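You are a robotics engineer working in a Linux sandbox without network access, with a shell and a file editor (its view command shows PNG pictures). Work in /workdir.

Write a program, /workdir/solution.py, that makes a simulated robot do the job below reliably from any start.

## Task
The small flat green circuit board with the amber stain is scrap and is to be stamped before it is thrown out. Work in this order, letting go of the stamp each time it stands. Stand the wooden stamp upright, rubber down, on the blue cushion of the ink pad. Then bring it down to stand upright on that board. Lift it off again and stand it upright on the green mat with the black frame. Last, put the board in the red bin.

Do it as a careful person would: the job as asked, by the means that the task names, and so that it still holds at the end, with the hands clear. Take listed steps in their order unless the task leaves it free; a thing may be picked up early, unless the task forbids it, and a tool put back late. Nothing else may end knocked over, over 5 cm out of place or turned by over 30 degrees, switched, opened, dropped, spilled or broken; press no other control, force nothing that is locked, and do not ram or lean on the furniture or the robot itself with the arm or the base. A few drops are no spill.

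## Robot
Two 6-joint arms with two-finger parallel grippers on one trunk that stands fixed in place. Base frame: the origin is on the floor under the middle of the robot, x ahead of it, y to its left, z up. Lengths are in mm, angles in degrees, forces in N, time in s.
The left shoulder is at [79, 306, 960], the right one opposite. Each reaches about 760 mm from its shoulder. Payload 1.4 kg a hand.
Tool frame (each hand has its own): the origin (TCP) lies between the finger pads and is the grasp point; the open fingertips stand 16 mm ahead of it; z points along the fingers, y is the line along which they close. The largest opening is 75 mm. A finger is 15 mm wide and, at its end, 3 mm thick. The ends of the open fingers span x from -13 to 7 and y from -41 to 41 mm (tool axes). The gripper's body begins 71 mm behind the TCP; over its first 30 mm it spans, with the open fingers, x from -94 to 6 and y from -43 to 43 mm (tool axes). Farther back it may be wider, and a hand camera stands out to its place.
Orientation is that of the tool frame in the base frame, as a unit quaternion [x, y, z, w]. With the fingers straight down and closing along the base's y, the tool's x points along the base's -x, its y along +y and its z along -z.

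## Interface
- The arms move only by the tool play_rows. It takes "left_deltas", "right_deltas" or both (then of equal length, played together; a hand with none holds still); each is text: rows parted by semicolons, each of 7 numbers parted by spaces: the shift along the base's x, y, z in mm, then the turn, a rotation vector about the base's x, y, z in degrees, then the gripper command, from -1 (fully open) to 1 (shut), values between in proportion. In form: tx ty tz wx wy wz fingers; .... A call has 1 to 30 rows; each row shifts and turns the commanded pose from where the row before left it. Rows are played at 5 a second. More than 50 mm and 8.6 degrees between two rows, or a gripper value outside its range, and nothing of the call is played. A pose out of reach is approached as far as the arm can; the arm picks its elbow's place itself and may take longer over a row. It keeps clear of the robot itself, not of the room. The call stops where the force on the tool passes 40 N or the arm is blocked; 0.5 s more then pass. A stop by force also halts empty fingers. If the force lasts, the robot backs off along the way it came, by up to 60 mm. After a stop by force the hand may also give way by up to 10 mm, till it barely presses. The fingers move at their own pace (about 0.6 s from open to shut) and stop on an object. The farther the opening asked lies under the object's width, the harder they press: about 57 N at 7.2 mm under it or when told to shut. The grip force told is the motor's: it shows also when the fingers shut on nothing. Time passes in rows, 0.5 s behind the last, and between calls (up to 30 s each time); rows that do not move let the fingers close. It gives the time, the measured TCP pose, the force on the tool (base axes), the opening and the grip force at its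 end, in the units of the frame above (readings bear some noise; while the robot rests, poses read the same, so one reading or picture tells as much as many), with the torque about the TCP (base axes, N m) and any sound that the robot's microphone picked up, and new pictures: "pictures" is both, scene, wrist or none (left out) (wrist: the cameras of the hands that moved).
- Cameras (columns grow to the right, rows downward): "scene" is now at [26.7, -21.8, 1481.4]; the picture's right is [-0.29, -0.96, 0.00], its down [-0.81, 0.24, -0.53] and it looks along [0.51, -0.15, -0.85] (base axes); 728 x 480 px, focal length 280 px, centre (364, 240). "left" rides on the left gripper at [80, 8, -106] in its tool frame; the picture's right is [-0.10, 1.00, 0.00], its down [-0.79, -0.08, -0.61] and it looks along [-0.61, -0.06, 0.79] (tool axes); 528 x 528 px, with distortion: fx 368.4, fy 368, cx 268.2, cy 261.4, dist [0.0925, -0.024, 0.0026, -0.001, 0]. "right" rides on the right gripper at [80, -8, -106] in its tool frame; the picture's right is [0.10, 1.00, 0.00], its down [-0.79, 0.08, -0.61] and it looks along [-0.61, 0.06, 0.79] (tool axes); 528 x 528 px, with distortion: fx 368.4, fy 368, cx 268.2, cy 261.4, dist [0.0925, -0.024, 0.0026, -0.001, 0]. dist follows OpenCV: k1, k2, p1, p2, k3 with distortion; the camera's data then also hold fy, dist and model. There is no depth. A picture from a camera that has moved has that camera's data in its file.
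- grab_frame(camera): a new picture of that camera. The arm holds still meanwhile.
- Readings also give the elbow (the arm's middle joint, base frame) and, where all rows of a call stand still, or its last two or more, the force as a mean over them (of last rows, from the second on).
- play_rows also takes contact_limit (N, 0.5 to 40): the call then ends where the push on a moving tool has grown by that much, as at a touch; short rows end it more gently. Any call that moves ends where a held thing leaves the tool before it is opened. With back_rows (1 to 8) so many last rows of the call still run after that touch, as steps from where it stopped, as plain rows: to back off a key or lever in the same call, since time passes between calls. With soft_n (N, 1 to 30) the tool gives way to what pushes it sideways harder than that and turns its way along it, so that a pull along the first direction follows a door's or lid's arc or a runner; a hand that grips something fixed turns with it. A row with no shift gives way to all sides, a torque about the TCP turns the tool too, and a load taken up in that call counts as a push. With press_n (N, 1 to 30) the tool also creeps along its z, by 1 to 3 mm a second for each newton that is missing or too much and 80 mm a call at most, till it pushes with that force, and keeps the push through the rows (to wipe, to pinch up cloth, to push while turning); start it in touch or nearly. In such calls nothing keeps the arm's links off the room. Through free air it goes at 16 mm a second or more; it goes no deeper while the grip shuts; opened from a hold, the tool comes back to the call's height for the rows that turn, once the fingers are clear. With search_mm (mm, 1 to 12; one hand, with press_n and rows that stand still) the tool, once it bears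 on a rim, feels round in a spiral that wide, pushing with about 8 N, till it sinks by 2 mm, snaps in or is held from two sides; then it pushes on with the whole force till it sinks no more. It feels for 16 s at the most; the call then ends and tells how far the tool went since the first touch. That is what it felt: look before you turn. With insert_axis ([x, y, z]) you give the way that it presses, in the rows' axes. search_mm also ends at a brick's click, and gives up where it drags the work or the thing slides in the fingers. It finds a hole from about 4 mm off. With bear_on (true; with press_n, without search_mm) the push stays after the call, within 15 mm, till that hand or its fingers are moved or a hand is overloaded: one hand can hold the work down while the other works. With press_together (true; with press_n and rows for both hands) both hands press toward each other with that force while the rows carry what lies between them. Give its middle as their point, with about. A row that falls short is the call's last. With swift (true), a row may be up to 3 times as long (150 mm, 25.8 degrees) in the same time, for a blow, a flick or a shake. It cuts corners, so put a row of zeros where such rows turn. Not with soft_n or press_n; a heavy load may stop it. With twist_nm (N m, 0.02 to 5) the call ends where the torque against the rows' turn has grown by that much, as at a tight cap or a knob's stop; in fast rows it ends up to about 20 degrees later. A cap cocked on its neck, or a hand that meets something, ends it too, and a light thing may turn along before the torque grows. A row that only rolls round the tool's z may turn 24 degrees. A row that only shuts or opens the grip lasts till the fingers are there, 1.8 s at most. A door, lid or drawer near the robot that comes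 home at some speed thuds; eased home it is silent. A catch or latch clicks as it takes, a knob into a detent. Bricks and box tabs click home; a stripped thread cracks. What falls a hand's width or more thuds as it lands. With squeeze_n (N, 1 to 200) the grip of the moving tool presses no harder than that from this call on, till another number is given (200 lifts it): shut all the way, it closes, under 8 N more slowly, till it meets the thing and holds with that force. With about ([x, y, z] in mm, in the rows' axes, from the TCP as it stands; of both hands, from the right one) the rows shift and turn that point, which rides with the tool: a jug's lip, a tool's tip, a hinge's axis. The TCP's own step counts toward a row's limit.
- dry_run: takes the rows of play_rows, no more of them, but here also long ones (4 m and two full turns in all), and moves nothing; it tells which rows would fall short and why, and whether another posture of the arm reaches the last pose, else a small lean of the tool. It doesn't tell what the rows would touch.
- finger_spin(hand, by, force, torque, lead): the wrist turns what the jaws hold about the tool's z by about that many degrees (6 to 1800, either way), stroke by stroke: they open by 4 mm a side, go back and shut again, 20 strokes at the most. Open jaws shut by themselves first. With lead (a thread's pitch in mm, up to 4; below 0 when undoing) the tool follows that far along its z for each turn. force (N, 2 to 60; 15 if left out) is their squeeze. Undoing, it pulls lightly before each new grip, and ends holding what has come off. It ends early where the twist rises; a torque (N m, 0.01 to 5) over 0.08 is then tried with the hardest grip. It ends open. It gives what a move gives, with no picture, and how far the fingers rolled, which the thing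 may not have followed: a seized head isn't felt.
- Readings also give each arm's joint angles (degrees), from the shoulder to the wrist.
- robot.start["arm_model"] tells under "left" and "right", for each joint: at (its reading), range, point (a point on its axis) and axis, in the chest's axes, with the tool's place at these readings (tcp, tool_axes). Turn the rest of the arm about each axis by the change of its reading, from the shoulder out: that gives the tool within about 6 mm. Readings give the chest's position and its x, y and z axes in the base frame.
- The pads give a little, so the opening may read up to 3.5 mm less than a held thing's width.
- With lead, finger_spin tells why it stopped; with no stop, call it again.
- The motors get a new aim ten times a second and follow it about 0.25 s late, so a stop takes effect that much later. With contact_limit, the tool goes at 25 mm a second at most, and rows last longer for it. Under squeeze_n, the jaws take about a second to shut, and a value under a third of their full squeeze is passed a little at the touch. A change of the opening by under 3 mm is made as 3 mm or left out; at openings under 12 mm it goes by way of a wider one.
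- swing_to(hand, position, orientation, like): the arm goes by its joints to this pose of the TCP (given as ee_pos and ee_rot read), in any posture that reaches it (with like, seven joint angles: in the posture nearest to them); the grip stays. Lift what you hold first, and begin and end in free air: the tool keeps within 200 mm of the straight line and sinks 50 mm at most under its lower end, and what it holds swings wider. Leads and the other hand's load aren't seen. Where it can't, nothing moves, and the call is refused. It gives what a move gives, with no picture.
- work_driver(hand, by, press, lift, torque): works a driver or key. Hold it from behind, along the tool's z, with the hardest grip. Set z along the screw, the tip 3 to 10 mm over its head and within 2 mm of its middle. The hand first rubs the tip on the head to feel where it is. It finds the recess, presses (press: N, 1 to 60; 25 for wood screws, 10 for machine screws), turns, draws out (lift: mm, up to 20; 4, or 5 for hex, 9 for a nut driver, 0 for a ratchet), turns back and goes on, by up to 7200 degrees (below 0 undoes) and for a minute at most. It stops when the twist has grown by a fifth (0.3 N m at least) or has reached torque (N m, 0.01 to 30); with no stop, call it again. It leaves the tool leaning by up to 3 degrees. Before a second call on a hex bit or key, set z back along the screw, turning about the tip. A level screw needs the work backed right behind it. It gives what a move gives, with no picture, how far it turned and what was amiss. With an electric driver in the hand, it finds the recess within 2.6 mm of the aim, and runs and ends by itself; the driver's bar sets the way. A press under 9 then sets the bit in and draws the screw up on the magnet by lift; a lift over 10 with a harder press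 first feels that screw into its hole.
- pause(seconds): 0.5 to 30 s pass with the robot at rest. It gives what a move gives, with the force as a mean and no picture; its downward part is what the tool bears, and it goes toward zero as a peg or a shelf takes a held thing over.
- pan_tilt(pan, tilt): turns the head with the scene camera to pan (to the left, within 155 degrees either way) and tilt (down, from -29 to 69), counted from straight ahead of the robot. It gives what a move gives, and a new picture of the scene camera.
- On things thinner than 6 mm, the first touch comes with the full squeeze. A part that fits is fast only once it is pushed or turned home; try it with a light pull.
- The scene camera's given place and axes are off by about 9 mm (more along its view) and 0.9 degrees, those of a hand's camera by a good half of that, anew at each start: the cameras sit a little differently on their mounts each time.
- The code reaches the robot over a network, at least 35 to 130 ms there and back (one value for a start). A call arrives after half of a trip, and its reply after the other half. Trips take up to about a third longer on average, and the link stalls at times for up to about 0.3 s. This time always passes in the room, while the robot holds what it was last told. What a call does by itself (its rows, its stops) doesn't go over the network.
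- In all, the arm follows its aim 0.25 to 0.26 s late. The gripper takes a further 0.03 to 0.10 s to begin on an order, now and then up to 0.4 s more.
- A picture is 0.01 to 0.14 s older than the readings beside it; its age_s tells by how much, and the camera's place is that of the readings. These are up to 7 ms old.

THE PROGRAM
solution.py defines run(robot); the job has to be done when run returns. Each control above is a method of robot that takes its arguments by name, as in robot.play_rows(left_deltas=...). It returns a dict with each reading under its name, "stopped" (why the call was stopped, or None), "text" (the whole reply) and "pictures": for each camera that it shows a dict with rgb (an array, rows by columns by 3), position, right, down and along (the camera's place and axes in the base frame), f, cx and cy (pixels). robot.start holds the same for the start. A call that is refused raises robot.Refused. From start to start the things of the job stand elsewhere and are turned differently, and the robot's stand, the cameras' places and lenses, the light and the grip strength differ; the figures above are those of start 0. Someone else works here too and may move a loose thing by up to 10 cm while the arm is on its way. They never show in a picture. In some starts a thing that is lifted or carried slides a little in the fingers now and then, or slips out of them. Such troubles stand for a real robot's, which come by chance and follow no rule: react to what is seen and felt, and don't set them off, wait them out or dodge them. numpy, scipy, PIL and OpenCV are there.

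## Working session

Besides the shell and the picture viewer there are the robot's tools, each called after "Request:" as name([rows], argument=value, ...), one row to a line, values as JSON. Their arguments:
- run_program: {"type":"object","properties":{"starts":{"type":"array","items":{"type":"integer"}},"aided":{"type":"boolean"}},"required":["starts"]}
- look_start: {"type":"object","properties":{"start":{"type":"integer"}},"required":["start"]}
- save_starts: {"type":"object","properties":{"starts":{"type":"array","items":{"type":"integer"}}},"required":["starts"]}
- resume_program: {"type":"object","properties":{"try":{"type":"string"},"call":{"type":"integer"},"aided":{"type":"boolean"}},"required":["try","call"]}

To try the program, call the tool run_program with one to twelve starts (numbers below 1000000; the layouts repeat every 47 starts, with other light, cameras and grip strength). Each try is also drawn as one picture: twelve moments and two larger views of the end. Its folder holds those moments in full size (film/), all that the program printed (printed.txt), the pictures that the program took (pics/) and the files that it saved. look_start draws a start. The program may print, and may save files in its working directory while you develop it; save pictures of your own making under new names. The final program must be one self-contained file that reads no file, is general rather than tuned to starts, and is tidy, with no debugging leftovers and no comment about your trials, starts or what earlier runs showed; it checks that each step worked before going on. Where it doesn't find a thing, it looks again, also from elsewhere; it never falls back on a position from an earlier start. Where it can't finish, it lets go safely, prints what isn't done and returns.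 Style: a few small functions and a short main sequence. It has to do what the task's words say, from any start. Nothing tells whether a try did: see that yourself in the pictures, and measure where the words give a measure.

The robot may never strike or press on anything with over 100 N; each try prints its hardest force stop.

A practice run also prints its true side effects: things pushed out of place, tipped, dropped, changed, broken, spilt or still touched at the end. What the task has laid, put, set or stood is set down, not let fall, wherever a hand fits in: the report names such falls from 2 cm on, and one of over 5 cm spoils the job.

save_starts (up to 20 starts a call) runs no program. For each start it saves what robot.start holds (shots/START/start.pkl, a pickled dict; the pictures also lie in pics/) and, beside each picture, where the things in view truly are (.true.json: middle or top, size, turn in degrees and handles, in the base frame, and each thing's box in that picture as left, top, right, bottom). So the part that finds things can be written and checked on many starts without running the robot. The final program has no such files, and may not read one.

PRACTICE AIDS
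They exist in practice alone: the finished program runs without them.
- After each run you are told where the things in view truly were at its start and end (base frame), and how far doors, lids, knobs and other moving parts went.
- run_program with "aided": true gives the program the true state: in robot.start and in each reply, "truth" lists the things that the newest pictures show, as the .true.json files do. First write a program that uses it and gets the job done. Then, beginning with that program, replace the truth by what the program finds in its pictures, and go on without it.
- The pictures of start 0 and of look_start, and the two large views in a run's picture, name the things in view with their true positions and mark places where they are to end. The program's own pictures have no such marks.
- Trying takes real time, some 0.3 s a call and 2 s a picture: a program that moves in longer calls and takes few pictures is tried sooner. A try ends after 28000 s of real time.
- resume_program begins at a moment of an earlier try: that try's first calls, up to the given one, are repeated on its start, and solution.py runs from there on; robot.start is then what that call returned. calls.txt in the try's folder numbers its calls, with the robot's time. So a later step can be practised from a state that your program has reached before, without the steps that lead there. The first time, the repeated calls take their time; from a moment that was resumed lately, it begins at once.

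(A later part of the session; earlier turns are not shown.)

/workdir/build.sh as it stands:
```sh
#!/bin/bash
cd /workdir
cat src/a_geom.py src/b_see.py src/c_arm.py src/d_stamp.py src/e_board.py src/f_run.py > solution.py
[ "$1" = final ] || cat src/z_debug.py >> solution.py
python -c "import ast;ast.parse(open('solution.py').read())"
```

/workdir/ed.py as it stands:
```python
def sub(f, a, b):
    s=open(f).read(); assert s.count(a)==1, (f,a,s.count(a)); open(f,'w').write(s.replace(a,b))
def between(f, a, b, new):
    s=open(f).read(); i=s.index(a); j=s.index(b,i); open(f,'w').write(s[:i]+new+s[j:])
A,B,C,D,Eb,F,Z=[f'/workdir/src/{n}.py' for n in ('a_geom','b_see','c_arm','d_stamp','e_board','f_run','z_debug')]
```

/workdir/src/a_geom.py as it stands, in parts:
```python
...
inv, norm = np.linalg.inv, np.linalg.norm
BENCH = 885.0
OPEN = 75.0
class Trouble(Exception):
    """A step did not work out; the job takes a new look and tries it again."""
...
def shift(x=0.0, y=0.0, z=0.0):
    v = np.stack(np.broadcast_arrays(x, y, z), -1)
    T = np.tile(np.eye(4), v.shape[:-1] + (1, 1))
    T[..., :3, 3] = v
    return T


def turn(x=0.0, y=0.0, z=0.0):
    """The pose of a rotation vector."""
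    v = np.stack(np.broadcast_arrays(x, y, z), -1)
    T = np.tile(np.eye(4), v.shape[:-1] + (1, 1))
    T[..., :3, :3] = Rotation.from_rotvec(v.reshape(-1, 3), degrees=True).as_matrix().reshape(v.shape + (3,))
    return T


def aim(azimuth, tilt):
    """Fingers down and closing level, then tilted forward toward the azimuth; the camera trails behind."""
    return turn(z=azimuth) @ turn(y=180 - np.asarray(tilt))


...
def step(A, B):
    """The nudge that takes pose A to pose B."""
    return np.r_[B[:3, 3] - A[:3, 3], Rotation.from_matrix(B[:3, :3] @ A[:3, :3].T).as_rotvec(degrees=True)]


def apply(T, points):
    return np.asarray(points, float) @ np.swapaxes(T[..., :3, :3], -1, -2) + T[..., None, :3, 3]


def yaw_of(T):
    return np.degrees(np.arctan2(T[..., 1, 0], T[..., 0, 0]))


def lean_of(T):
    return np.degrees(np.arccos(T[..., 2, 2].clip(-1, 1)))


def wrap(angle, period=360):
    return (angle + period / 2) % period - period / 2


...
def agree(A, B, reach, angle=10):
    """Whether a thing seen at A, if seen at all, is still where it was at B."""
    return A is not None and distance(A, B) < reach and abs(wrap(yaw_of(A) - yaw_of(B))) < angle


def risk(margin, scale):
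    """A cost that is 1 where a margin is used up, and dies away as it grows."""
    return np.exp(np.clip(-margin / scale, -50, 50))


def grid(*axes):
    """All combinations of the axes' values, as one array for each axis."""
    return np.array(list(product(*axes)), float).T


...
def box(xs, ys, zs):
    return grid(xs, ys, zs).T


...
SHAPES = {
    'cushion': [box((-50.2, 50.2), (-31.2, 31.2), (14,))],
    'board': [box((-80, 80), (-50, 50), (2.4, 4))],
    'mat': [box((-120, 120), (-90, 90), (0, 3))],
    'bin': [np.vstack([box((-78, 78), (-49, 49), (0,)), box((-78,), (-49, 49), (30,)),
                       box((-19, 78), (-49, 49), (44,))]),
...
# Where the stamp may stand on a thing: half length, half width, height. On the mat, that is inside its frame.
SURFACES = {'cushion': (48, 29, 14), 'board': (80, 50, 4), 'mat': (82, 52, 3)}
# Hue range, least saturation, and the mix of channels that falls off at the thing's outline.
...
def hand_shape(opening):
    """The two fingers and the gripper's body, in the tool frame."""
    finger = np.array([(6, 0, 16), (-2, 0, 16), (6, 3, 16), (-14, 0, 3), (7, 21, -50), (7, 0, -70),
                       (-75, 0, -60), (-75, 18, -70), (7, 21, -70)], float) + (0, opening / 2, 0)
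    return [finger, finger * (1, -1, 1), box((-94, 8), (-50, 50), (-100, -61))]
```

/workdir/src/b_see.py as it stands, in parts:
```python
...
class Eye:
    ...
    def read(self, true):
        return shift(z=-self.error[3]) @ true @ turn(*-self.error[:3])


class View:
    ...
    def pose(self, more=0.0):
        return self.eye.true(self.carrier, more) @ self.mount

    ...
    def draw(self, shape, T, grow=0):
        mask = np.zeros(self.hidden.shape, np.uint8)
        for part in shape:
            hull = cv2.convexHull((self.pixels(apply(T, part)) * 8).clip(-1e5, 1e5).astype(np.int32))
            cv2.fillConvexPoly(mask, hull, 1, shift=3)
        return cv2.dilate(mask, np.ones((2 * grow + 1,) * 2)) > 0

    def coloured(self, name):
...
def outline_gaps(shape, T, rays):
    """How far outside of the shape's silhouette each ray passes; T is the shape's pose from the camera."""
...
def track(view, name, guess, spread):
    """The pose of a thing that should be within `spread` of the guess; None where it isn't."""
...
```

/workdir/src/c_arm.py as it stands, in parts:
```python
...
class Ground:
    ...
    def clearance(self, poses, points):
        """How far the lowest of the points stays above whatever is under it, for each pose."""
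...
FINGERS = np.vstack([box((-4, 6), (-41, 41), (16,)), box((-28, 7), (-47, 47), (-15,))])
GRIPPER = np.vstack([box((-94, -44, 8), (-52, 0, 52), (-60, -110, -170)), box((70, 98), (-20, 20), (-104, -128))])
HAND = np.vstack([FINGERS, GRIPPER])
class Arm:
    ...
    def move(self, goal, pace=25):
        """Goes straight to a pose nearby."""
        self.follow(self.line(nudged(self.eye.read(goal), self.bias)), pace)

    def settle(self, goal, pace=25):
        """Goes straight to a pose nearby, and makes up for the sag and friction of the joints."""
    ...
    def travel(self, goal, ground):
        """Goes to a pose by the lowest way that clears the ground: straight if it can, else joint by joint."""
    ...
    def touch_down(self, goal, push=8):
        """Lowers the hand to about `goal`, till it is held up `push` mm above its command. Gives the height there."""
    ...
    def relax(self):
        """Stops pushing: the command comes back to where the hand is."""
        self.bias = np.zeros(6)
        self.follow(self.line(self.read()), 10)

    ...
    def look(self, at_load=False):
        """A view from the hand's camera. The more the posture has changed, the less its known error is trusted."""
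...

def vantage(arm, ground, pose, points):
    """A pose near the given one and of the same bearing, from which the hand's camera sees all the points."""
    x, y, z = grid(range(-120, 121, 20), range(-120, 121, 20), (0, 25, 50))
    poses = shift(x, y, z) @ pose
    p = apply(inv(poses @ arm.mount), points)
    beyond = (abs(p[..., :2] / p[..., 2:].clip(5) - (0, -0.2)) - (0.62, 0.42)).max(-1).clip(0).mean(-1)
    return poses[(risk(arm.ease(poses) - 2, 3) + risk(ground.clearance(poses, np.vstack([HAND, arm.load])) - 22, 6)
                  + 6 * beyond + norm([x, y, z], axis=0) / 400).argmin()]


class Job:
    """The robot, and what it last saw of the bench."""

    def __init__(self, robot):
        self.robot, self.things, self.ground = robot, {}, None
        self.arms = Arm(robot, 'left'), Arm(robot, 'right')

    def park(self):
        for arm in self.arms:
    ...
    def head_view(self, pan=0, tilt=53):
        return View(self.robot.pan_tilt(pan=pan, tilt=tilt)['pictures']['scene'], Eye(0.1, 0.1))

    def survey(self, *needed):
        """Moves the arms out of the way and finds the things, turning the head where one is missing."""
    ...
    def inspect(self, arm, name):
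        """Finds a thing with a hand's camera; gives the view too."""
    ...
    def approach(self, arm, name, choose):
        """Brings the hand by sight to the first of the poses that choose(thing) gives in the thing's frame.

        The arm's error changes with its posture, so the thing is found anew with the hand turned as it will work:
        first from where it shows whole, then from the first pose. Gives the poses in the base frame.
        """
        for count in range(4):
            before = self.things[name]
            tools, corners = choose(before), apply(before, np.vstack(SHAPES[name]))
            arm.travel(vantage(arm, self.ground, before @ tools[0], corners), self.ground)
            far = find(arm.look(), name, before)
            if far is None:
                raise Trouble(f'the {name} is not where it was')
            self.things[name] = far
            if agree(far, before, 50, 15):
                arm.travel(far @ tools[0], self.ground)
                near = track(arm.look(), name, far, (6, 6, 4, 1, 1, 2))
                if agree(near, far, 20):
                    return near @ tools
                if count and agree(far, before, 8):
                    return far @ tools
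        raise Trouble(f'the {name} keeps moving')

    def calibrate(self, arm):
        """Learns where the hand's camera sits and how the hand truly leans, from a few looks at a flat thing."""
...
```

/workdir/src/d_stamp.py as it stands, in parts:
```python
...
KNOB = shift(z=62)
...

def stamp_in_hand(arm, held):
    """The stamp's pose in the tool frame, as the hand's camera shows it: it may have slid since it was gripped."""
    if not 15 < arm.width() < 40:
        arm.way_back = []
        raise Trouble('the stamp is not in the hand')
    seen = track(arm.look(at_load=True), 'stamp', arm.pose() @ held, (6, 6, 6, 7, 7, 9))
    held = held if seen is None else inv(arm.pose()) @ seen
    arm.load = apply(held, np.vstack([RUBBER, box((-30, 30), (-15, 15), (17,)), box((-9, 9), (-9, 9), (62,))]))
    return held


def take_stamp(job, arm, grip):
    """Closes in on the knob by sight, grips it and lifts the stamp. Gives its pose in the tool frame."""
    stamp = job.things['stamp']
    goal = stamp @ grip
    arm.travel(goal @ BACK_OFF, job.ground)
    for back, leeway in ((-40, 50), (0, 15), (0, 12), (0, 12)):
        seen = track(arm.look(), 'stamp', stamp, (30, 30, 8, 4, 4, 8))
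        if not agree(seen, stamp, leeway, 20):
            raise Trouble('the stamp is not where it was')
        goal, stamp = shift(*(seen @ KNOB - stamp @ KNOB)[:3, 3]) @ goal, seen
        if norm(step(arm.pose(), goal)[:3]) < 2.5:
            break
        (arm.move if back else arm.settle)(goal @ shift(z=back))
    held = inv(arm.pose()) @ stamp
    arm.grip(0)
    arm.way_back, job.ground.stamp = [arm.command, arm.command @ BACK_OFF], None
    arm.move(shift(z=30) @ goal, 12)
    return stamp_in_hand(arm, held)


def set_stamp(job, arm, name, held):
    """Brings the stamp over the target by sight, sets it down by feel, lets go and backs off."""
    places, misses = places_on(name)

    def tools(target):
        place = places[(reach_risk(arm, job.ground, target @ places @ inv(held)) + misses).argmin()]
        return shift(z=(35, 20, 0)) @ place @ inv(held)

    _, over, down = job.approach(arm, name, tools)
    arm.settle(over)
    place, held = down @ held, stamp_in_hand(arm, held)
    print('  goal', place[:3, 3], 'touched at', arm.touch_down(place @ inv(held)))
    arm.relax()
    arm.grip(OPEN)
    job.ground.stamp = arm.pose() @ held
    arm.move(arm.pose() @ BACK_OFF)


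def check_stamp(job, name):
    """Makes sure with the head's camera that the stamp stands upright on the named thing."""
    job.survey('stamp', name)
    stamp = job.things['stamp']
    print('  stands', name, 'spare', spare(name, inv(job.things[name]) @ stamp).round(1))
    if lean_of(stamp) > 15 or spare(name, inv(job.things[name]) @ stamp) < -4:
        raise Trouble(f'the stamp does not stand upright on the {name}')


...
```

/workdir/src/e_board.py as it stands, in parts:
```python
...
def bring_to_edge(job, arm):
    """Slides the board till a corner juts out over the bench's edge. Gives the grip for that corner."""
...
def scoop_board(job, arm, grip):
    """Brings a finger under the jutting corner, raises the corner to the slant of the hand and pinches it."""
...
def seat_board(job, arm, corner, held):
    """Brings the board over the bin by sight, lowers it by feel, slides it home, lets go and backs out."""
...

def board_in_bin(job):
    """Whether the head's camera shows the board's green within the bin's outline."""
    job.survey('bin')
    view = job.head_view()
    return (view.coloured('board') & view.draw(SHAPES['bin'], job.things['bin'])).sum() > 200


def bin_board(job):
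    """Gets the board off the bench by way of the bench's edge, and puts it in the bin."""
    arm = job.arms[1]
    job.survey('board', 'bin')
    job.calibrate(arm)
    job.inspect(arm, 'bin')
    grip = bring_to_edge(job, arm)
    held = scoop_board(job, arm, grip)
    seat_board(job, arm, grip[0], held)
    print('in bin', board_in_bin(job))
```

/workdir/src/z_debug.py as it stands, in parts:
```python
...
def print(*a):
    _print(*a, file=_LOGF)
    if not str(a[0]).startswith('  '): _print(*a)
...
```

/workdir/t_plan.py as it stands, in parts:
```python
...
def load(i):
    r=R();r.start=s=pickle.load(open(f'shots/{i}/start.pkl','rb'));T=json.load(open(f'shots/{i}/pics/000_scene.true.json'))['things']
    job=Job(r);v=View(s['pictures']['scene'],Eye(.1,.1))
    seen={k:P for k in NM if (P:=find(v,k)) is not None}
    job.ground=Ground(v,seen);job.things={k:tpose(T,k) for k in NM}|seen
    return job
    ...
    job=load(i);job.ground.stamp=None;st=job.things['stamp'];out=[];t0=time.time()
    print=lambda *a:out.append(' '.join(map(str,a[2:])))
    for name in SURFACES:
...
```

View /workdir/start0/pics/000_scene.png

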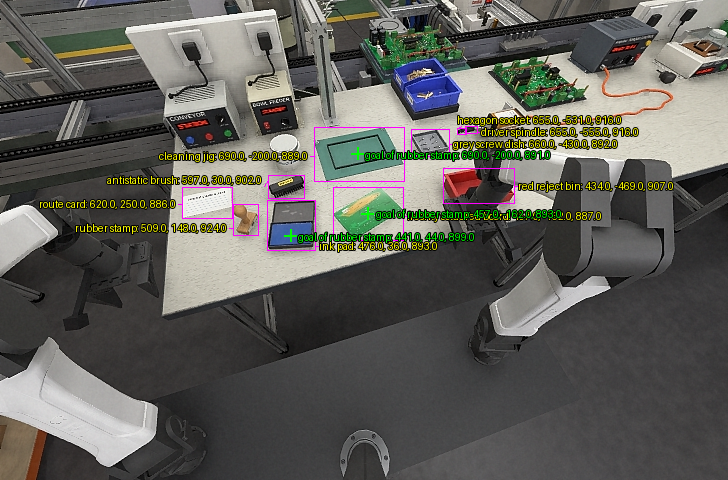

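```bash
cd /workdir; cp -r src src_v2; python - <<'E'
from ed import *
sub(A,"'cushion': (48, 29, 14)","'cushion': (50, 31, 14)")
between(C,"def vantage(","class Job:",'''def vantage(arm, ground, pose, points):
    """A pose near the given one and of the same bearing, from which the hand's camera has the points in plain view."""
    x, y, z = grid(range(-120, 121, 20), range(-120, 121, 20), (0, 25, 50))
    poses = shift(x, y, z) @ pose
    p = apply(inv(poses @ arm.mount), points)
    rays = p[..., :2] / p[..., 2:].clip(5)
    beyond = (abs(rays - (0, -0.15)) - (0.62, 0.47)).max(-1).clip(0).mean(-1)
    blinds = hand_shape(arm.width()) + [arm.load] * (len(arm.load) > 0)
    hidden = (outline_gaps(blinds, inv(arm.mount), rays.reshape(-1, 2)) < 0.05).reshape(len(poses), -1).mean(-1)
    return poses[(risk(arm.ease(poses) - 2, 3) + risk(ground.clearance(poses, np.vstack([HAND, arm.load])) - 22, 6)
                  + 6 * beyond + 2 * hidden + norm([x, y, z], axis=0) / 400).argmin()]


''')
sub(C,'''            tools, corners = choose(before), apply(before, np.vstack(SHAPES[name]))
            arm.travel(vantage(arm, self.ground, before @ tools[0], corners), self.ground)
''','''            tools, corners = choose(before), apply(before, np.vstack(SHAPES[name]))
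            points = (corners[:, None] + corners).reshape(-1, 3) / 2
            arm.travel(vantage(arm, self.ground, before @ tools[0], points), self.ground)
''')
between(D,"KNOB =","def stamp_in_hand",'''KNOB = shift(z=63)
RUBBER = box((-30, 30), (-15, 15), (0,))
BACK_OFF = shift(z=-80)
LIFT = shift(z=24)


def spare(name, places):
    """How far the rubber stays inside a thing's surface, for stamp poses in that thing's frame."""
    return (SURFACES[name][:2] - abs(apply(places, RUBBER)[..., :2])).min((-1, -2))


def places_on(name):
    """Upright poses of the stamp in a thing's frame, and the risk of missing its surface with each."""
    length, width, height = SURFACES[name]
    x, y, yaw = grid((-0.4, 0, 0.4), (-0.5, -0.25, 0, 0.25, 0.5), range(0, 360, 10))
    places = shift(x * length, y * width, height) @ turn(z=yaw)
    room = spare(name, places)
    return places[room > 7], (risk(room, 9) + np.hypot(x, y) / 4)[room > 7]


def reach_risk(arm, ground, tools):
    """The risk of reaching the stamp with these tool poses: coming in along the fingers, and lifting it."""
    ease = np.min([arm.ease(T) for T in (tools, tools @ BACK_OFF, LIFT @ tools)], 0)
    room = np.min([ground.clearance(tools @ shift(z=back), GRIPPER) for back in (0, -40, -80)], 0)
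    return risk(ease, 4) + risk(room, 8) + risk(apply(tools, FINGERS)[..., 2].min(-1) - BENCH, 3)


def plan_stamp(arms, ground, stamp, name, target):
    """The arm, and the grip on the knob, with which the stamp is best taken and stood on the target."""
    ground.stamp = None
    spin, tilt, shallow = grid(range(0, 360, 15), range(0, 71, 5), (0, 1))
    grips = KNOB @ aim(spin, tilt) @ shift(3 - 4 * shallow, 0, 2 - 7 * shallow)
    places, misses = places_on(name)
    misses = misses + abs(wrap(yaw_of(target @ places) - yaw_of(stamp))) / 2000
    best = (3.0, None, None)
    for arm in arms:
        taking = reach_risk(arm, ground, stamp @ grips) + tilt / 400 + 0.15 * shallow
        for i in np.argsort(taking):
            if taking[i] < best[0]:
                cost = taking[i] + (reach_risk(arm, ground, target @ places @ grips[i]) + misses).min()
                best = min(best, (cost, arm, grips[i]), key=lambda plan: plan[0])
    cost, arm, grip = best
    print('  plan', name, arm and arm.name, round(cost, 2), 'tilt', arm and round(180 - lean_of(grip)), arm and round((inv(grip) @ KNOB)[2, 3]))
    if arm is None:
        raise Trouble(f'no grip takes the stamp to the {name}')
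    return arm, grip


''')
between(D,"def take_stamp","def check_stamp",'''def take_stamp(job, arm, grip):
    """Closes in on the knob by sight, grips it and lifts the stamp. Gives its pose in the tool frame."""
    stamp = job.things['stamp']
    goal = stamp @ grip
    arm.travel(goal @ BACK_OFF, job.ground)
    for back, leeway in ((-40, 50), (0, 15), (0, 12), (0, 12)):
        seen = track(arm.look(), 'stamp', stamp, (30, 30, 8, 4, 4, 8))
        if not agree(seen, stamp, leeway, 20):
            raise Trouble('the stamp is not where it was')
        goal, stamp = shift(*(seen @ KNOB - stamp @ KNOB)[:3, 3]) @ goal, seen
        if norm(step(arm.pose(), goal)[:3]) < 2.5:
            break
        (arm.move if back else arm.settle)(goal @ shift(z=back))
    # The head's camera and the arm disagree about all things much as they do about the stamp.
    disagreement = shift(*(stamp - job.things['stamp'])[:2, 3])
    job.things = {name: disagreement @ T for name, T in job.things.items()}
    held = inv(arm.pose()) @ stamp
    arm.grip(0)
    arm.way_back, job.ground.stamp = [arm.command, arm.command @ BACK_OFF], None
    arm.move(LIFT @ goal, 12)
    return stamp_in_hand(arm, held)


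def set_stamp(job, arm, name, held):
    """Brings the stamp over the target, sets it down by feel, lets go and backs off."""
    places, misses = places_on(name)

    def tools(target):
        place = places[(reach_risk(arm, job.ground, target @ places @ inv(held)) + misses).argmin()]
        print('  place', place[:2, 3], round(yaw_of(place)), 'spare', spare(name, place).round(), 'ease', arm.ease(target @ place @ inv(held)).round(1))
        return shift(z=(35, 20, 0)) @ place @ inv(held)

    if name == 'mat':  # so far out, the hand's camera rides too low to measure anything flat
        _, over, down = job.things[name] @ tools(job.things[name])
        arm.travel(shift(z=20) @ over @ shift(z=-15), job.ground)
    else:
        _, over, down = job.approach(arm, name, tools)
    arm.settle(over)
    place, held = down @ held, stamp_in_hand(arm, held)
    print('  goal', place[:3, 3], 'touched at', arm.touch_down(place @ inv(held)))
    arm.relax()
    arm.grip(OPEN)
    job.ground.stamp = arm.pose() @ held
    arm.move(arm.pose() @ BACK_OFF)


''')
sub(D,"@ stamp) < -4:","@ stamp) < 2:")
E
./build.sh; sed -i "s/print=lambda \*a:out.append(' '.join(map(str,a\[2:\])))/print=lambda *a:out.append(' '.join(map(str,a[2:])))/" t_plan.py
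(python t_plan.py 0 > /tmp/p0 2>&1 &) ; python t_plan.py 1 > /tmp/p1 2>&1; sleep 20; cat /tmp/p0 /tmp/p1 | sort -n
```

```text
0 left 0.29 tilt 30 -2 | right 0.13 tilt 35 -2 | right 0.24 tilt 60 -2 1.0s
1 left 0.29 tilt 30 -2 | left 0.14 tilt 40 -2 | right 0.35 tilt 60 -2 1.1s
2 left 0.35 tilt 55 -2 | right 0.14 tilt 35 -2 | right 0.98 tilt 70 5 1.1s
3 left 0.24 tilt 25 -2 | right 0.13 tilt 40 -2 | right 0.24 tilt 60 -2 0.8s
4 left 0.26 tilt 30 -2 | right 0.14 tilt 40 -2 | right 0.24 tilt 50 -2 1.0s
5 left 0.25 tilt 25 -2 | right 0.16 tilt 35 -2 | right 0.2 tilt 55 -2 1.5s
6 left 0.3 tilt 35 -2 | left 0.15 tilt 35 -2 | right 0.3 tilt 60 -2 1.6s
7 left 0.3 tilt 30 -2 | left 0.11 tilt 25 -2 | left 0.22 tilt 60 -2 1.2s
8 left 0.24 tilt 25 -2 | right 0.15 tilt 30 -2 | right 0.28 tilt 60 -2 1.5s
9 left 0.37 tilt 50 -2 | right 0.18 tilt 50 -2 | right 1.44 tilt 70 5 1.1s
10 left 0.28 tilt 25 -2 | left 0.17 tilt 45 -2 | right 0.31 tilt 60 -2 1.1s
11 left 0.25 tilt 25 -2 | left 0.13 tilt 25 -2 | right 0.36 tilt 60 -2 1.6s
12 left 0.24 tilt 25 -2 | right 0.18 tilt 45 -2 | right 0.33 tilt 60 -2 1.0s
13 left 0.31 tilt 35 -2 | right 0.17 tilt 40 -2 | right 0.24 tilt 55 -2 1.1s
14 left 0.3 tilt 30 -2 | left 0.09 tilt 25 -2 | right 0.3 tilt 60 -2 1.3s
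15 left 0.26 tilt 25 -2 | left 0.19 tilt 45 -2 | right 0.36 tilt 60 -2 1.2s
16 left 0.28 tilt 35 -2 | left 0.18 tilt 40 -2 | right 0.21 tilt 55 -2 1.2s
17 left 0.28 tilt 30 -2 | right 0.11 tilt 30 -2 | right 0.18 tilt 55 -2 0.9s
18 left 0.23 tilt 25 -2 | left 0.1 tilt 25 -2 | right 0.21 tilt 60 -2 1.0s
19 left 0.24 tilt 25 -2 | right 0.17 tilt 40 -2 | right 0.27 tilt 55 -2 1.3s
20 left 0.27 tilt 30 -2 | left 0.13 tilt 35 -2 | right 0.41 tilt 60 -2 1.0s
21 left 0.3 tilt 30 -2 | right 0.16 tilt 35 -2 | right 0.29 tilt 60 -2 1.4s
22 left 0.26 tilt 30 -2 | left 0.19 tilt 50 -2 | right 0.3 tilt 60 -2 0.9s
23 left 0.26 tilt 25 -2 | left 0.15 tilt 30 -2 | right 0.24 tilt 60 -2 1.7s
24 left 0.27 tilt 25 -2 | right 0.14 tilt 35 -2 | right 0.35 tilt 60 -2 1.9s
25 left 0.31 tilt 35 -2 | left 0.13 tilt 30 -2 | right 0.35 tilt 60 -2 1.2s
26 left 0.27 tilt 25 -2 | right 0.2 tilt 50 -2 | right 0.34 tilt 60 -2 1.2s
27 left 0.29 tilt 30 -2 | left 0.17 tilt 50 -2 | right 0.34 tilt 60 -2 1.1s
28 left 0.3 tilt 40 -2 | right 0.19 tilt 55 -2 | right 0.22 tilt 55 -2 1.0s
29 left 0.27 tilt 35 -2 | left 0.16 tilt 40 -2 | right 0.25 tilt 55 -2 1.1s
30 left 0.3 tilt 30 -2 | left 0.13 tilt 40 -2 | right 0.68 tilt 65 5 1.6s
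31 left 0.31 tilt 40 -2 | right 0.14 tilt 35 -2 | right 0.24 tilt 55 -2 1.6s
32 left 0.24 tilt 25 -2 | left 0.09 tilt 25 -2 | right 0.51 tilt 65 -2 1.5s
33 left 0.32 tilt 35 -2 | left 0.12 tilt 35 -2 | right 0.54 tilt 65 5 1.3s
34 left 0.33 tilt 45 -2 | right 0.14 tilt 35 -2 | right 0.47 tilt 65 -2 1.1s
35 right 0.31 tilt 40 -2 | right 0.15 tilt 35 -2 | right 0.59 tilt 65 -2 1.6s
36 left 0.26 tilt 30 -2 | right 0.18 tilt 45 -2 | right 0.24 tilt 60 -2 1.1s
37 left 0.28 tilt 25 -2 | left 0.15 tilt 40 -2 | right 0.26 tilt 55 -2 1.6s
38 left 0.25 tilt 25 -2 | left 0.16 tilt 35 -2 | right 0.35 tilt 60 -2 1.4s
39 left 0.25 tilt 25 -2 | right 0.15 tilt 40 -2 | right 0.31 tilt 60 -2 1.1s
40 left 0.26 tilt 25 -2 | left 0.1 tilt 20 -2 | left 0.22 tilt 55 -2 0.9s
41 left 0.27 tilt 25 -2 | right 0.13 tilt 35 -2 | right 0.33 tilt 60 -2 1.1s
42 left 0.27 tilt 25 -2 | left 0.1 tilt 25 -2 | right 0.34 tilt 65 -2 1.2s
43 left 0.29 tilt 30 -2 | right 0.13 tilt 30 -2 | right 0.3 tilt 60 -2 1.4s
44 left 0.24 tilt 25 -2 | left 0.15 tilt 30 -2 | left 0.4 tilt 60 -2 1.1s
45 left 0.3 tilt 35 -2 | left 0.15 tilt 35 -2 | None 3.0 tilt None None 2.4s
46 left 0.29 tilt 40 -2 | right 0.21 tilt 55 -2 | right 0.87 tilt 65 5 0.9s
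```

```bash
cd /workdir; cat > t_far.py <<'E'
from t_plan import *
for i in (45,9,2,46):
    job=load(i);g=job.ground;g.stamp=None;M=job.things['mat'];print(i,M[:2,3],'board',job.things['board'][:2,3],yaw_of(job.things['board']).round())
    places,misses=places_on('mat')
    for arm in job.arms:
      for tilt in (65,70,75):
        best=(9e9,)
        for spin in range(0,360,15):
            grip=KNOB@aim(spin,tilt)@shift(-1,0,-5);tools=M@places@grip
            ease=np.min([arm.ease(T) for T in (tools,tools@BACK_OFF,LIFT@tools)],0)
            room=np.min([g.clearance(tools@shift(z=b),GRIPPER) for b in (0,-40,-80)],0)
            c=risk(ease,4)+risk(room,8)+misses;j=c.argmin()
            best=min(best,(c[j].round(2),spin,ease[j].round(1),room[j].round(1),spare('mat',places[j]).round(),places[j,:2,3].tolist()))
        if best[0]<100: print('  ',arm.name,tilt,[np.array(b).tolist() for b in best])
E
python t_far.py; ls runs/016_start30/film
```

```text
45 [801.8  88.3] board [503.4  88.8] 113.0
   left 65 [10.78, 75, -9.3, 24.4, 11.0, [32.800000000000004, 26.0]]
   left 70 [4.66, 75, -5.5, 12.4, 11.0, [32.800000000000004, 26.0]]
   left 75 [1.58, 75, 6.3, 0.7, 11.0, [32.800000000000004, 26.0]]
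   right 75 [72.78, 105, -17.1, 0.8, 11.0, [-32.800000000000004, 26.0]]
9 [ 806.4 -176.3] board [ 536.7 -177.7] 82.0
   right 65 [6.02, 105, -6.8, 24.2, 11.0, [-32.800000000000004, 26.0]]
   right 70 [1.1, 105, 3.4, 12.1, 11.0, [-32.800000000000004, 26.0]]
   right 75 [1.43, 90, 6.0, 0.5, 17.0, [-32.800000000000004, 13.0]]
2 [ 787.5 -214.8] board [ 525.4 -210.8] 121.0
   right 65 [0.71, 90, 6.8, 20.7, 11.0, [-32.800000000000004, 26.0]]
   right 70 [0.52, 90, 6.9, 12.3, 24.0, [0.0, 13.0]]
   right 75 [1.05, 105, 9.0, 0.7, 32.0, [0.0, 0.0]]
46 [726.9 -37.7] board [ 567.1 -114.5] 128.0
   left 65 [1.48, 60, 1.9, 7.5, 11.0, [32.800000000000004, 26.0]]
   left 70 [1.21, 90, 1.3, 12.5, 17.0, [32.800000000000004, 13.0]]
   left 75 [1.24, 90, 10.6, 0.8, 17.0, [32.800000000000004, 13.0]]
   right 65 [0.38, 105, 11.4, 19.4, 19.0, [-32.800000000000004, 13.0]]
   right 70 [0.53, 120, 9.1, 7.3, 32.0, [0.0, 0.0]]
   right 75 [1.47, 15, 4.2, 0.8, 20.0, [32.800000000000004, 0.0]]
00_0s.png
01_21s.png
02_52s.png
03_71s.png
04_97s.png
05_122s.png
06_150s.png
07_183s.png
08_228s.png
09_262s.png
10_322s.png
11_360s.png
```

View /workdir/runs/016_start30/film/06_150s.png

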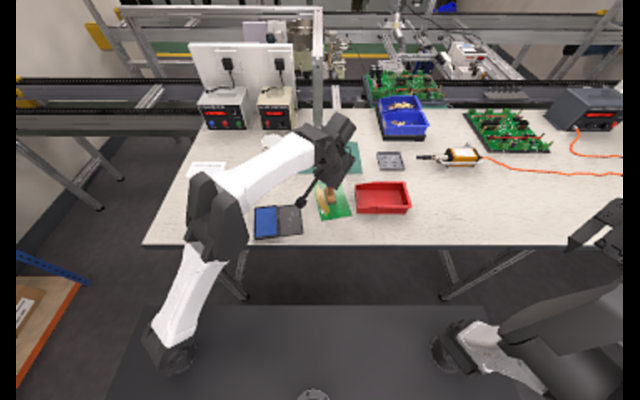

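```bash
cd /workdir; python - <<'E'
from ed import *
sub(D,"grid(range(0, 360, 15), range(0, 71, 5), (0, 1))","grid(range(0, 360, 15), (*range(0, 71, 5), 73), (0, 1))")
sub(D,"best = (3.0, None, None)","best = (8.0, None, None)")
between(Eb,"def board_in_bin","zzzz","") if False else None
s=open(Eb).read()
i=s.index("def board_in_bin")
s=s[:i]+'''def board_in_bin(job):
    """Whether the head's camera shows the board's green within the bin's outline, and no board on the bench."""
    job.survey('bin')
    view = job.head_view()
    green, inside = view.coloured('board'), view.draw(SHAPES['bin'], job.things['bin'])
    print('  green', (green & inside).sum(), inside.sum(), (green & view.draw(SHAPES['bin'], job.things['bin'], 15)).sum())
    return (green & inside).sum() > 0.3 * inside.sum()


def bin_board(job):
    """Gets the board off the bench by way of the bench's edge, and puts it in the bin."""
    arm = job.arms[1]
    if board_in_bin(job):
        return
    job.survey('board', 'bin')
    job.calibrate(arm)
    job.inspect(arm, 'bin')
    grip = bring_to_edge(job, arm)
    held = scoop_board(job, arm, grip)
    seat_board(job, arm, grip[0], held)
    if not board_in_bin(job):
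        raise Trouble('the board is not in the bin')


'''
open(Eb,'w').write(s)
E
./build.sh
```

```text
(no output)
```

Request:
run_program(starts=[45,9,2,46], aided=true)

```text
start 45: the program ran to its end; ended at 923 s after 548 calls; force stops 0; side effects: none; picture: runs/017_start45/film.png
truly, at the start (base frame, mm): rubber stamp middle [452.0, 480.0, 924.0], turned -111.0 degrees; ink pad top [553.0, 487.0, 899.0], turned 178.0 degrees; freshly soldered board middle [494.0, 99.0, 887.0], turned 113.0 degrees; cleaning jig middle [790.0, 100.0, 889.0], turned -90.0 degrees; red reject bin top [530.0, -144.0, 888.0], turned 79.0 degrees; red reject bin middle [530.0, -143.0, 907.0], turned 79.0 degrees; ink pad middle [552.0, 451.0, 893.0], turned 178.0 degrees; driver spindle middle [755.0, -255.0, 916.0], slid to -0.0 (shut 0.0, open 8.0)
truly, at the end (base frame, mm): rubber stamp middle [772.0, 131.0, 927.0], turned 93.0 degrees; ink pad top [553.0, 487.0, 899.0], turned 178.0 degrees; freshly soldered board middle [477.0, 99.0, 887.0], turned 127.0 degrees; cleaning jig middle [790.0, 100.0, 889.0], turned -90.0 degrees; red reject bin top [530.0, -144.0, 888.0], turned 79.0 degrees; ink pad middle [552.0, 451.0, 893.0], turned 178.0 degrees
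truly, parts that move: driver spindle slides from 0 (shut) to 8 (open) mm: -0 at the start, -0 to -0 on the way, -0 at the end; conveyor main switch turns from -45 (shut) to 45 (open) degrees: 45 at the start, 45 to 45 on the way, 45 at the end; green send button slides from 0 (shut) to 4 (open) mm: -0 at the start, -0 to -0 on the way, -0 at the end; red stop button slides from 0 (shut) to 4 (open) mm: -0 at the start, -0 to -0 on the way, -0 at the end; blue return button slides from 0 (shut) to 4 (open) mm: -0 at the start, -0 to -0 on the way, -0 at the end; bowl feeder switch turns from -12 (shut) to 12 (open) degrees: -12 at the start, -12 to -12 on the way, -12 at the end; feed rate dial turns from -45 (shut) to 45 (open) degrees: -45 at the start, -45 to -45 on the way, -45 at the end; hexagon socket turns from 0 (shut) to 360 (open) degrees: 0 at the start, 0 to 0 on the way, 0 at the end
Setback: the board does not come to the edge.
Setback: the board does not come to the edge.
Setback: the board does not come to the edge.
Setback: the board does not come to the edge.
Setback: the board does not come to the edge.
Not done: put the board in the bin.
end t 922.7 calls 548 cpu 151

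start 9: the program ran to its end; ended at 364 s after 208 calls; force stops 0; side effects: none; picture: runs/017_start9/film.png
truly, at the start (base frame, mm): rubber stamp middle [623.0, 206.0, 924.0], turned 48.0 degrees; ink pad top [527.0, 40.0, 899.0], turned -57.0 degrees; freshly soldered board middle [524.0, -199.0, 887.0], turned 83.0 degrees; cleaning jig middle [790.0, -200.0, 889.0], turned -90.0 degrees; red reject bin middle [551.0, -445.0, 907.0], turned -157.0 degrees; ink pad middle [558.0, 60.0, 893.0], turned -57.0 degrees; route card middle [720.0, 250.0, 886.0], turned -90.0 degrees
truly, at the end (base frame, mm): rubber stamp middle [794.0, -192.0, 927.0], turned -91.0 degrees; ink pad top [528.0, 40.0, 899.0], turned -57.0 degrees; freshly soldered board middle [560.0, -446.0, 924.0], turned 19.0 degrees; cleaning jig middle [790.0, -200.0, 889.0], turned -90.0 degrees; red reject bin top [565.0, -448.0, 888.0], turned -161.0 degrees; red reject bin middle [563.0, -449.0, 907.0], turned -161.0 degrees
truly, parts that move: conveyor main switch turns from -45 (shut) to 45 (open) degrees: 45 at the start, 45 to 45 on the way, 45 at the end; feed rate dial turns from -45 (shut) to 45 (open) degrees: -45 at the start, -45 to -45 on the way, -45 at the end; red stop button slides from 0 (shut) to 4 (open) mm: -0 at the start, -0 to -0 on the way, -0 at the end; green send button slides from 0 (shut) to 4 (open) mm: -0 at the start, -0 to -0 on the way, -0 at the end; blue return button slides from 0 (shut) to 4 (open) mm: -0 at the start, -0 to -0 on the way, -0 at the end; hexagon socket turns from 0 (shut) to 360 (open) degrees: 0 at the start, 0 to 0 on the way, 0 at the end; driver spindle slides from 0 (shut) to 8 (open) mm: -0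 at the start, -0 to -0 on the way, -0 at the end; bowl feeder switch turns from -12 (shut) to 12 (open) degrees: -12 at the start, -12 to -12 on the way, -12 at the end
Setback: the stamp is not where it was.
Done.
end t 364.4 calls 208 cpu 54

start 2: the program ran to its end; ended at 318 s after 186 calls; force stops 0; side effects: none; picture: runs/017_start2/film.png
truly, at the start (base frame, mm): rubber stamp middle [655.0, 135.0, 924.0], turned 57.0 degrees; ink pad top [535.0, -34.0, 899.0], turned -92.0 degrees; freshly soldered board middle [531.0, -200.0, 887.0], turned -58.0 degrees; cleaning jig middle [790.0, -200.0, 889.0], turned -90.0 degrees; red reject bin middle [576.0, -465.0, 907.0], turned -177.0 degrees; ink pad middle [571.0, -35.0, 893.0], turned -92.0 degrees; route card middle [720.0, 250.0, 886.0], turned -90.0 degrees
truly, at the end (base frame, mm): rubber stamp middle [785.0, -235.0, 927.0], turned 121.0 degrees; ink pad top [535.0, -34.0, 899.0], turned -92.0 degrees; freshly soldered board middle [593.0, -456.0, 927.0], turned 5.0 degrees; cleaning jig middle [790.0, -200.0, 889.0], turned -90.0 degrees; red reject bin middle [594.0, -477.0, 907.0], turned -179.0 degrees
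truly, parts that move: conveyor main switch turns from -45 (shut) to 45 (open) degrees: 45 at the start, 45 to 45 on the way, 45 at the end; feed rate dial turns from -45 (shut) to 45 (open) degrees: -45 at the start, -45 to -45 on the way, -45 at the end; green send button slides from 0 (shut) to 4 (open) mm: -0 at the start, -0 to -0 on the way, -0 at the end; bowl feeder switch turns from -12 (shut) to 12 (open) degrees: -12 at the start, -12 to -12 on the way, -12 at the end; hexagon socket turns from 0 (shut) to 360 (open) degrees: 0 at the start, 0 to 0 on the way, 0 at the end; driver spindle slides from 0 (shut) to 8 (open) mm: -0 at the start, -0 to -0 on the way, -0 at the end
Done.
end t 317.6 calls 186 cpu 49

start 46: the program ran to its end; ended at 320 s after 182 calls; force stops 0; side effects: none; picture: runs/017_start46/film.png
truly, at the start (base frame, mm): rubber stamp middle [499.0, 314.0, 924.0], turned -17.0 degrees; ink pad top [579.0, 75.0, 899.0], turned -3.0 degrees; freshly soldered board middle [580.0, -124.0, 887.0], turned 128.0 degrees; cleaning jig middle [740.0, -50.0, 889.0], turned -90.0 degrees; red reject bin middle [484.0, -388.0, 907.0], turned 161.0 degrees; ink pad middle [581.0, 111.0, 893.0], turned -3.0 degrees; route card middle [670.0, 400.0, 886.0], turned -90.0 degrees; grey screw dish middle [710.0, -280.0, 892.0], turned -90.0 degrees; hexagon socket middle [705.0, -381.0, 916.0], turned to 0.0 degrees (shut 0.0, open 360.0); driver spindle middle [705.0, -405.0, 916.0], slid to -0.0 (shut 0.0, open 8.0); antistatic brush middle [690.0, 135.0, 902.0], turned -80.0 degrees
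truly, at the end (base frame, mm): rubber stamp middle [726.0, -83.0, 927.0], turned -91.0 degrees; ink pad top [579.0, 75.0, 899.0], turned -3.0 degrees; freshly soldered board middle [506.0, -388.0, 925.0], turned 159.0 degrees; cleaning jig middle [740.0, -50.0, 889.0], turned -90.0 degrees; red reject bin middle [509.0, -380.0, 907.0], turned 162.0 degrees
truly, parts that move: hexagon socket turns from 0 (shut) to 360 (open) degrees: 0 at the start, 0 to 0 on the way, 0 at the end; driver spindle slides from 0 (shut) to 8 (open) mm: -0 at the start, -0 to -0 on the way, -0 at the end; feed rate dial turns from -45 (shut) to 45 (open) degrees: -45 at the start, -45 to -45 on the way, -45 at the end; bowl feeder switch turns from -12 (shut) to 12 (open) degrees: -12 at the start, -12 to -12 on the way, -12 at the end; conveyor main switch turns from -45 (shut) to 45 (open) degrees: 45 at the start, 45 to 45 on the way, 45 at the end; green send button slides from 0 (shut) to 4 (open) mm: -0 at the start, -0 to -0 on the way, -0 at the end; red stop button slides from 0 (shut) to 4 (open) mm: -0 at the start, -0 to -0 on the way, -0 at the end; blue return button slides from 0 (shut) to 4 (open) mm: -0 at the start, -0 to -0 on the way, -0 at the end
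Done.
end t 319.7 calls 182 cpu 55
```

```bash
cd /workdir; grep -v '^   >' runs/017_start45/log.txt | grep -v 'head ov' | cut -c1-170 | sed -n 18,62p; grep -h 'green\|place\|touched\|heights\|stands' runs/017_start{9,2,46}/log.txt
```

```text
  44 track stamp hand ov 0.94 [565.3 489.5 899.8] yaw -4 lean 0.2 err [5.3 1.4] -2 true z 899.0 tilt 0 
  49 track stamp hand ov 0.93 [564.6 491.2 900.5] yaw -5 lean 0.4 err [4.4 3. ] -3 true z 899.0 tilt 0 
  51 track stamp hand ov 0.93 [564.7 491.5 900.4] yaw -5 lean 0.6 err [4.4 3.3] -3 true z 899.0 tilt 0 
  54 track stamp hand ov 0.92 [568.3 492.3 923.6] yaw -6 lean 1.7 err [7.5 3.5] -4 true z 925.0 tilt 0 
  place [0. 0.] 180 spare 35.0 ease 31.3
  56 find board hand ov 0.98 [490.9  94.  884.9] yaw 110 lean 0.1 err [-3.1 -5. ] -3 true z 885.0 tilt 0 [ 2.3  0.2 -0.7  0.2]
  58 track board hand ov 0.96 [497.7  91.9 888.1] yaw 110 lean 0.2 err [ 3.7 -7.1] -3 true z 885.0 tilt 0 [ 2.3  0.2 -0.7  0.2]
  61 track stamp hand ov 0.89 [496.7  94.2 913.3] yaw -70 lean 0.4 err [ 5.5 -8.6] -4 true z 913.0 tilt 1 
  goal [497.7  91.9 892.1] touched at -3.08737076360444
  stands board spare 24.0
  plan mat left 1.5 tilt 73 5
  74 track stamp hand ov 0.84 [499.7  94.  895. ] yaw 110 lean 0.8 err [ 1.2 -5.2] -4 true z 890.0 tilt 0 
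  76 track stamp hand ov 0.86 [499.8  97.8 895.3] yaw 112 lean 0.5 err [ 1.6 -1.5] -2 true z 890.0 tilt 0 
  79 track stamp hand ov 0.78 [498.7  99.  895.4] yaw 112 lean 0.4 err [ 0.5 -0.2] -2 true z 890.0 tilt 0 
  82 track stamp hand ov 0.88 [497.   99.6 905.5] yaw 111 lean 1.7 err [ 1.3 -0.5] -3 true z 898.0 tilt 2 
  place [32.8 13. ] 0 spare 19.0 ease 12.3
  86 track stamp hand ov 0.87 [771.3 128.7 908.7] yaw 90 lean 0.7 err [ 2.7 -3.5] -3 true z 900.0 tilt 2 
  goal [773.2 128.5 887.8] touched at 9.163678367389366
  stands mat spare 16.3
  green 0 3130 0
  mount (array([-5.,  1., -1.]), np.float64(1.5474624007335418), array([165.4, 199. , 371.9, 219. ]))
  104 find board hand ov 0.98 [491.9 118.2 885. ] yaw 114 lean 0.0 err [-2.1 19.2] 1 true z 885.0 tilt 0 [-1.4  4.2  0.9 -8.8]
  104 find board hand ov 0.95 [495.5 109.4 884.5] yaw 114 lean 0.3 err [ 1.5 10.4] 1 true z 885.0 tilt 0 [ -0.9   3.4   2.  -10.1]
  104 find board hand ov 0.96 [484.1 133.  885.8] yaw 120 lean 0.2 err [-9.9 34. ] 7 true z 885.0 tilt 0 [ -4.8   3.5  -5.7 -11.7]
  106 find bin hand ov 0.98 [ 528.5 -129.8  885. ] yaw 87 lean 0.0 err [-1.3 16.7] 8 true z 885.0 tilt 0 [-5.2  3.7 -5.7 -5.8]
  108 find board hand ov 0.99 [479.6 124.9 885.1] yaw 122 lean 0.0 err [-14.4  25.9] 9 true z 885.0 tilt 0 [ -5.1   4.4  -6.4 -10. ]
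  edge 42 401.85000000000014
  board plan: here 1894.26 there 0.05 0.03 inside 78 goal 34.0 0.0 0.0
  112 find board hand ov 0.96 [486.5 118.3 885.1] yaw 122 lean 0.0 err [-7.5 19.3] 9 true z 885.0 tilt 0 [ -5.2   4.2  -6.7 -16.8]
  slid [-43.3  -0.5  -1.2  -0.3  -0.9  -0.3] asked [-43.7   0.   -0.1  -0.    0.    0. ]
  122 find board hand ov 0.98 [480.8 133.2 885. ] yaw 124 lean 0.0 err [-11.2  34.2] 9 true z 885.0 tilt 0 [ -5.6   4.3  -6.6 -11.4]
  edge 56 402.3000000000004
  board plan: here 1849.0 there 0.04 0.03 inside 79 goal 34.0 0.0 0.0
  126 find board hand ov 0.97 [485.5 118.7 885. ] yaw 124 lean 0.0 err [-6.5 19.7] 9 true z 885.0 tilt 0 [ -5.6   4.2  -7.1 -17.2]
  slid [-41.8  -3.4  -1.4  -0.6   0.1  -0.3] asked [-44.5   0.    0.   -0.    0.   -0. ]
  134 find board hand ov 0.98 [480.7 133.9 885. ] yaw 125 lean 0.0 err [-11.3  34.9] 10 true z 885.0 tilt 0 [ -5.8   4.2  -7.  -11.6]
  edge 55 402.40000000000066
  board plan: here 1514.76 there 0.03 0.03 inside 78 goal 34.0 0.0 0.0
  139 find board hand ov 0.97 [485.5 118.7 885. ] yaw 124 lean 0.0 err [-6.5 19.7] 9 true z 885.0 tilt 0 [ -5.8   4.2  -7.3 -17.2]
  slid [-42.7  -1.8  -1.   -0.2   0.   -0.4] asked [-44.3   0.    0.   -0.    0.   -0. ]
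  147 find board hand ov 0.98 [477.5 133.6 885. ] yaw 127 lean 0.0 err [-10.5  34.6] 9 true z 885.0 tilt 0 [ -6.    4.2  -7.2 -12. ]
  edge 51 394.80000000000086
  board plan: here 3080.97 there 0.03 0.03 inside 83 goal 34.0 0.0 0.0
  151 find board hand ov 0.97 [481.7 118.2 885. ] yaw 127 lean 0.0 err [-6.3 19.2] 9 true z 885.0 tilt 0 [ -6.    4.3  -7.4 -17.4]
  slid [-45.9  -1.1  -1.1  -0.2   0.1  -0.1] asked [-48.7   0.    0.   -0.    0.   -0. ]
  place [0. 0.] 180 spare 16.0 ease 26.3
  goal [528.   35.2 899.7] touched at 1.6301863470899889
  stands cushion spare 4.4
  place [0. 0.] 0 spare 35.0 ease 34.0
  goal [ 527.4 -199.6  889.4] touched at 0.34441019967789543
  stands board spare 20.2
  place [0. 0.] 0 spare 37.0 ease 10.2
  goal [ 788.8 -195.   887.9] touched at 7.247678197049822
  stands mat spare 31.5
  green 0 2271 0
  heights -9.349448904573705 -0.5410431685959338
  green 910 2353 918
  place [0. 0.] 0 spare 16.0 ease 27.9
  goal [529.6 -46.  898.7] touched at 0.5977189784503025
  stands cushion spare 3.6
  place [0. 0.] 0 spare 35.0 ease 29.3
  goal [ 534.  -197.1  889.1] touched at -0.0092308958716103
  stands board spare 26.1
  place [-32.8  13. ] 30 spare 11.0 ease 11.2
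  goal [ 788.8 -238.4  888. ] touched at -0.13231340319964602
  stands mat spare 12.6
  green 0 2488 0
  heights -9.134093193724766 -3.2720049340315427
  green 895 2380 920
  place [0. 0.] 180 spare 16.0 ease 19.6
  goal [583.2  73.3 898.5] touched at 0.9057107253186132
  stands cushion spare 12.2
  place [0. 0.] 180 spare 35.0 ease 36.9
  goal [ 580.1 -118.4  893.5] touched at 0.4236020180443347
  stands board spare 22.2
  place [-32.8  13. ] 0 spare 19.0 ease 11.0
  goal [722.2 -78.9 887.9] touched at 14.99918048234133
  stands mat spare 18.0
  green 0 2776 0
  heights -4.407951555823615 1.80545600672815
  green 1595 2601 1738
```

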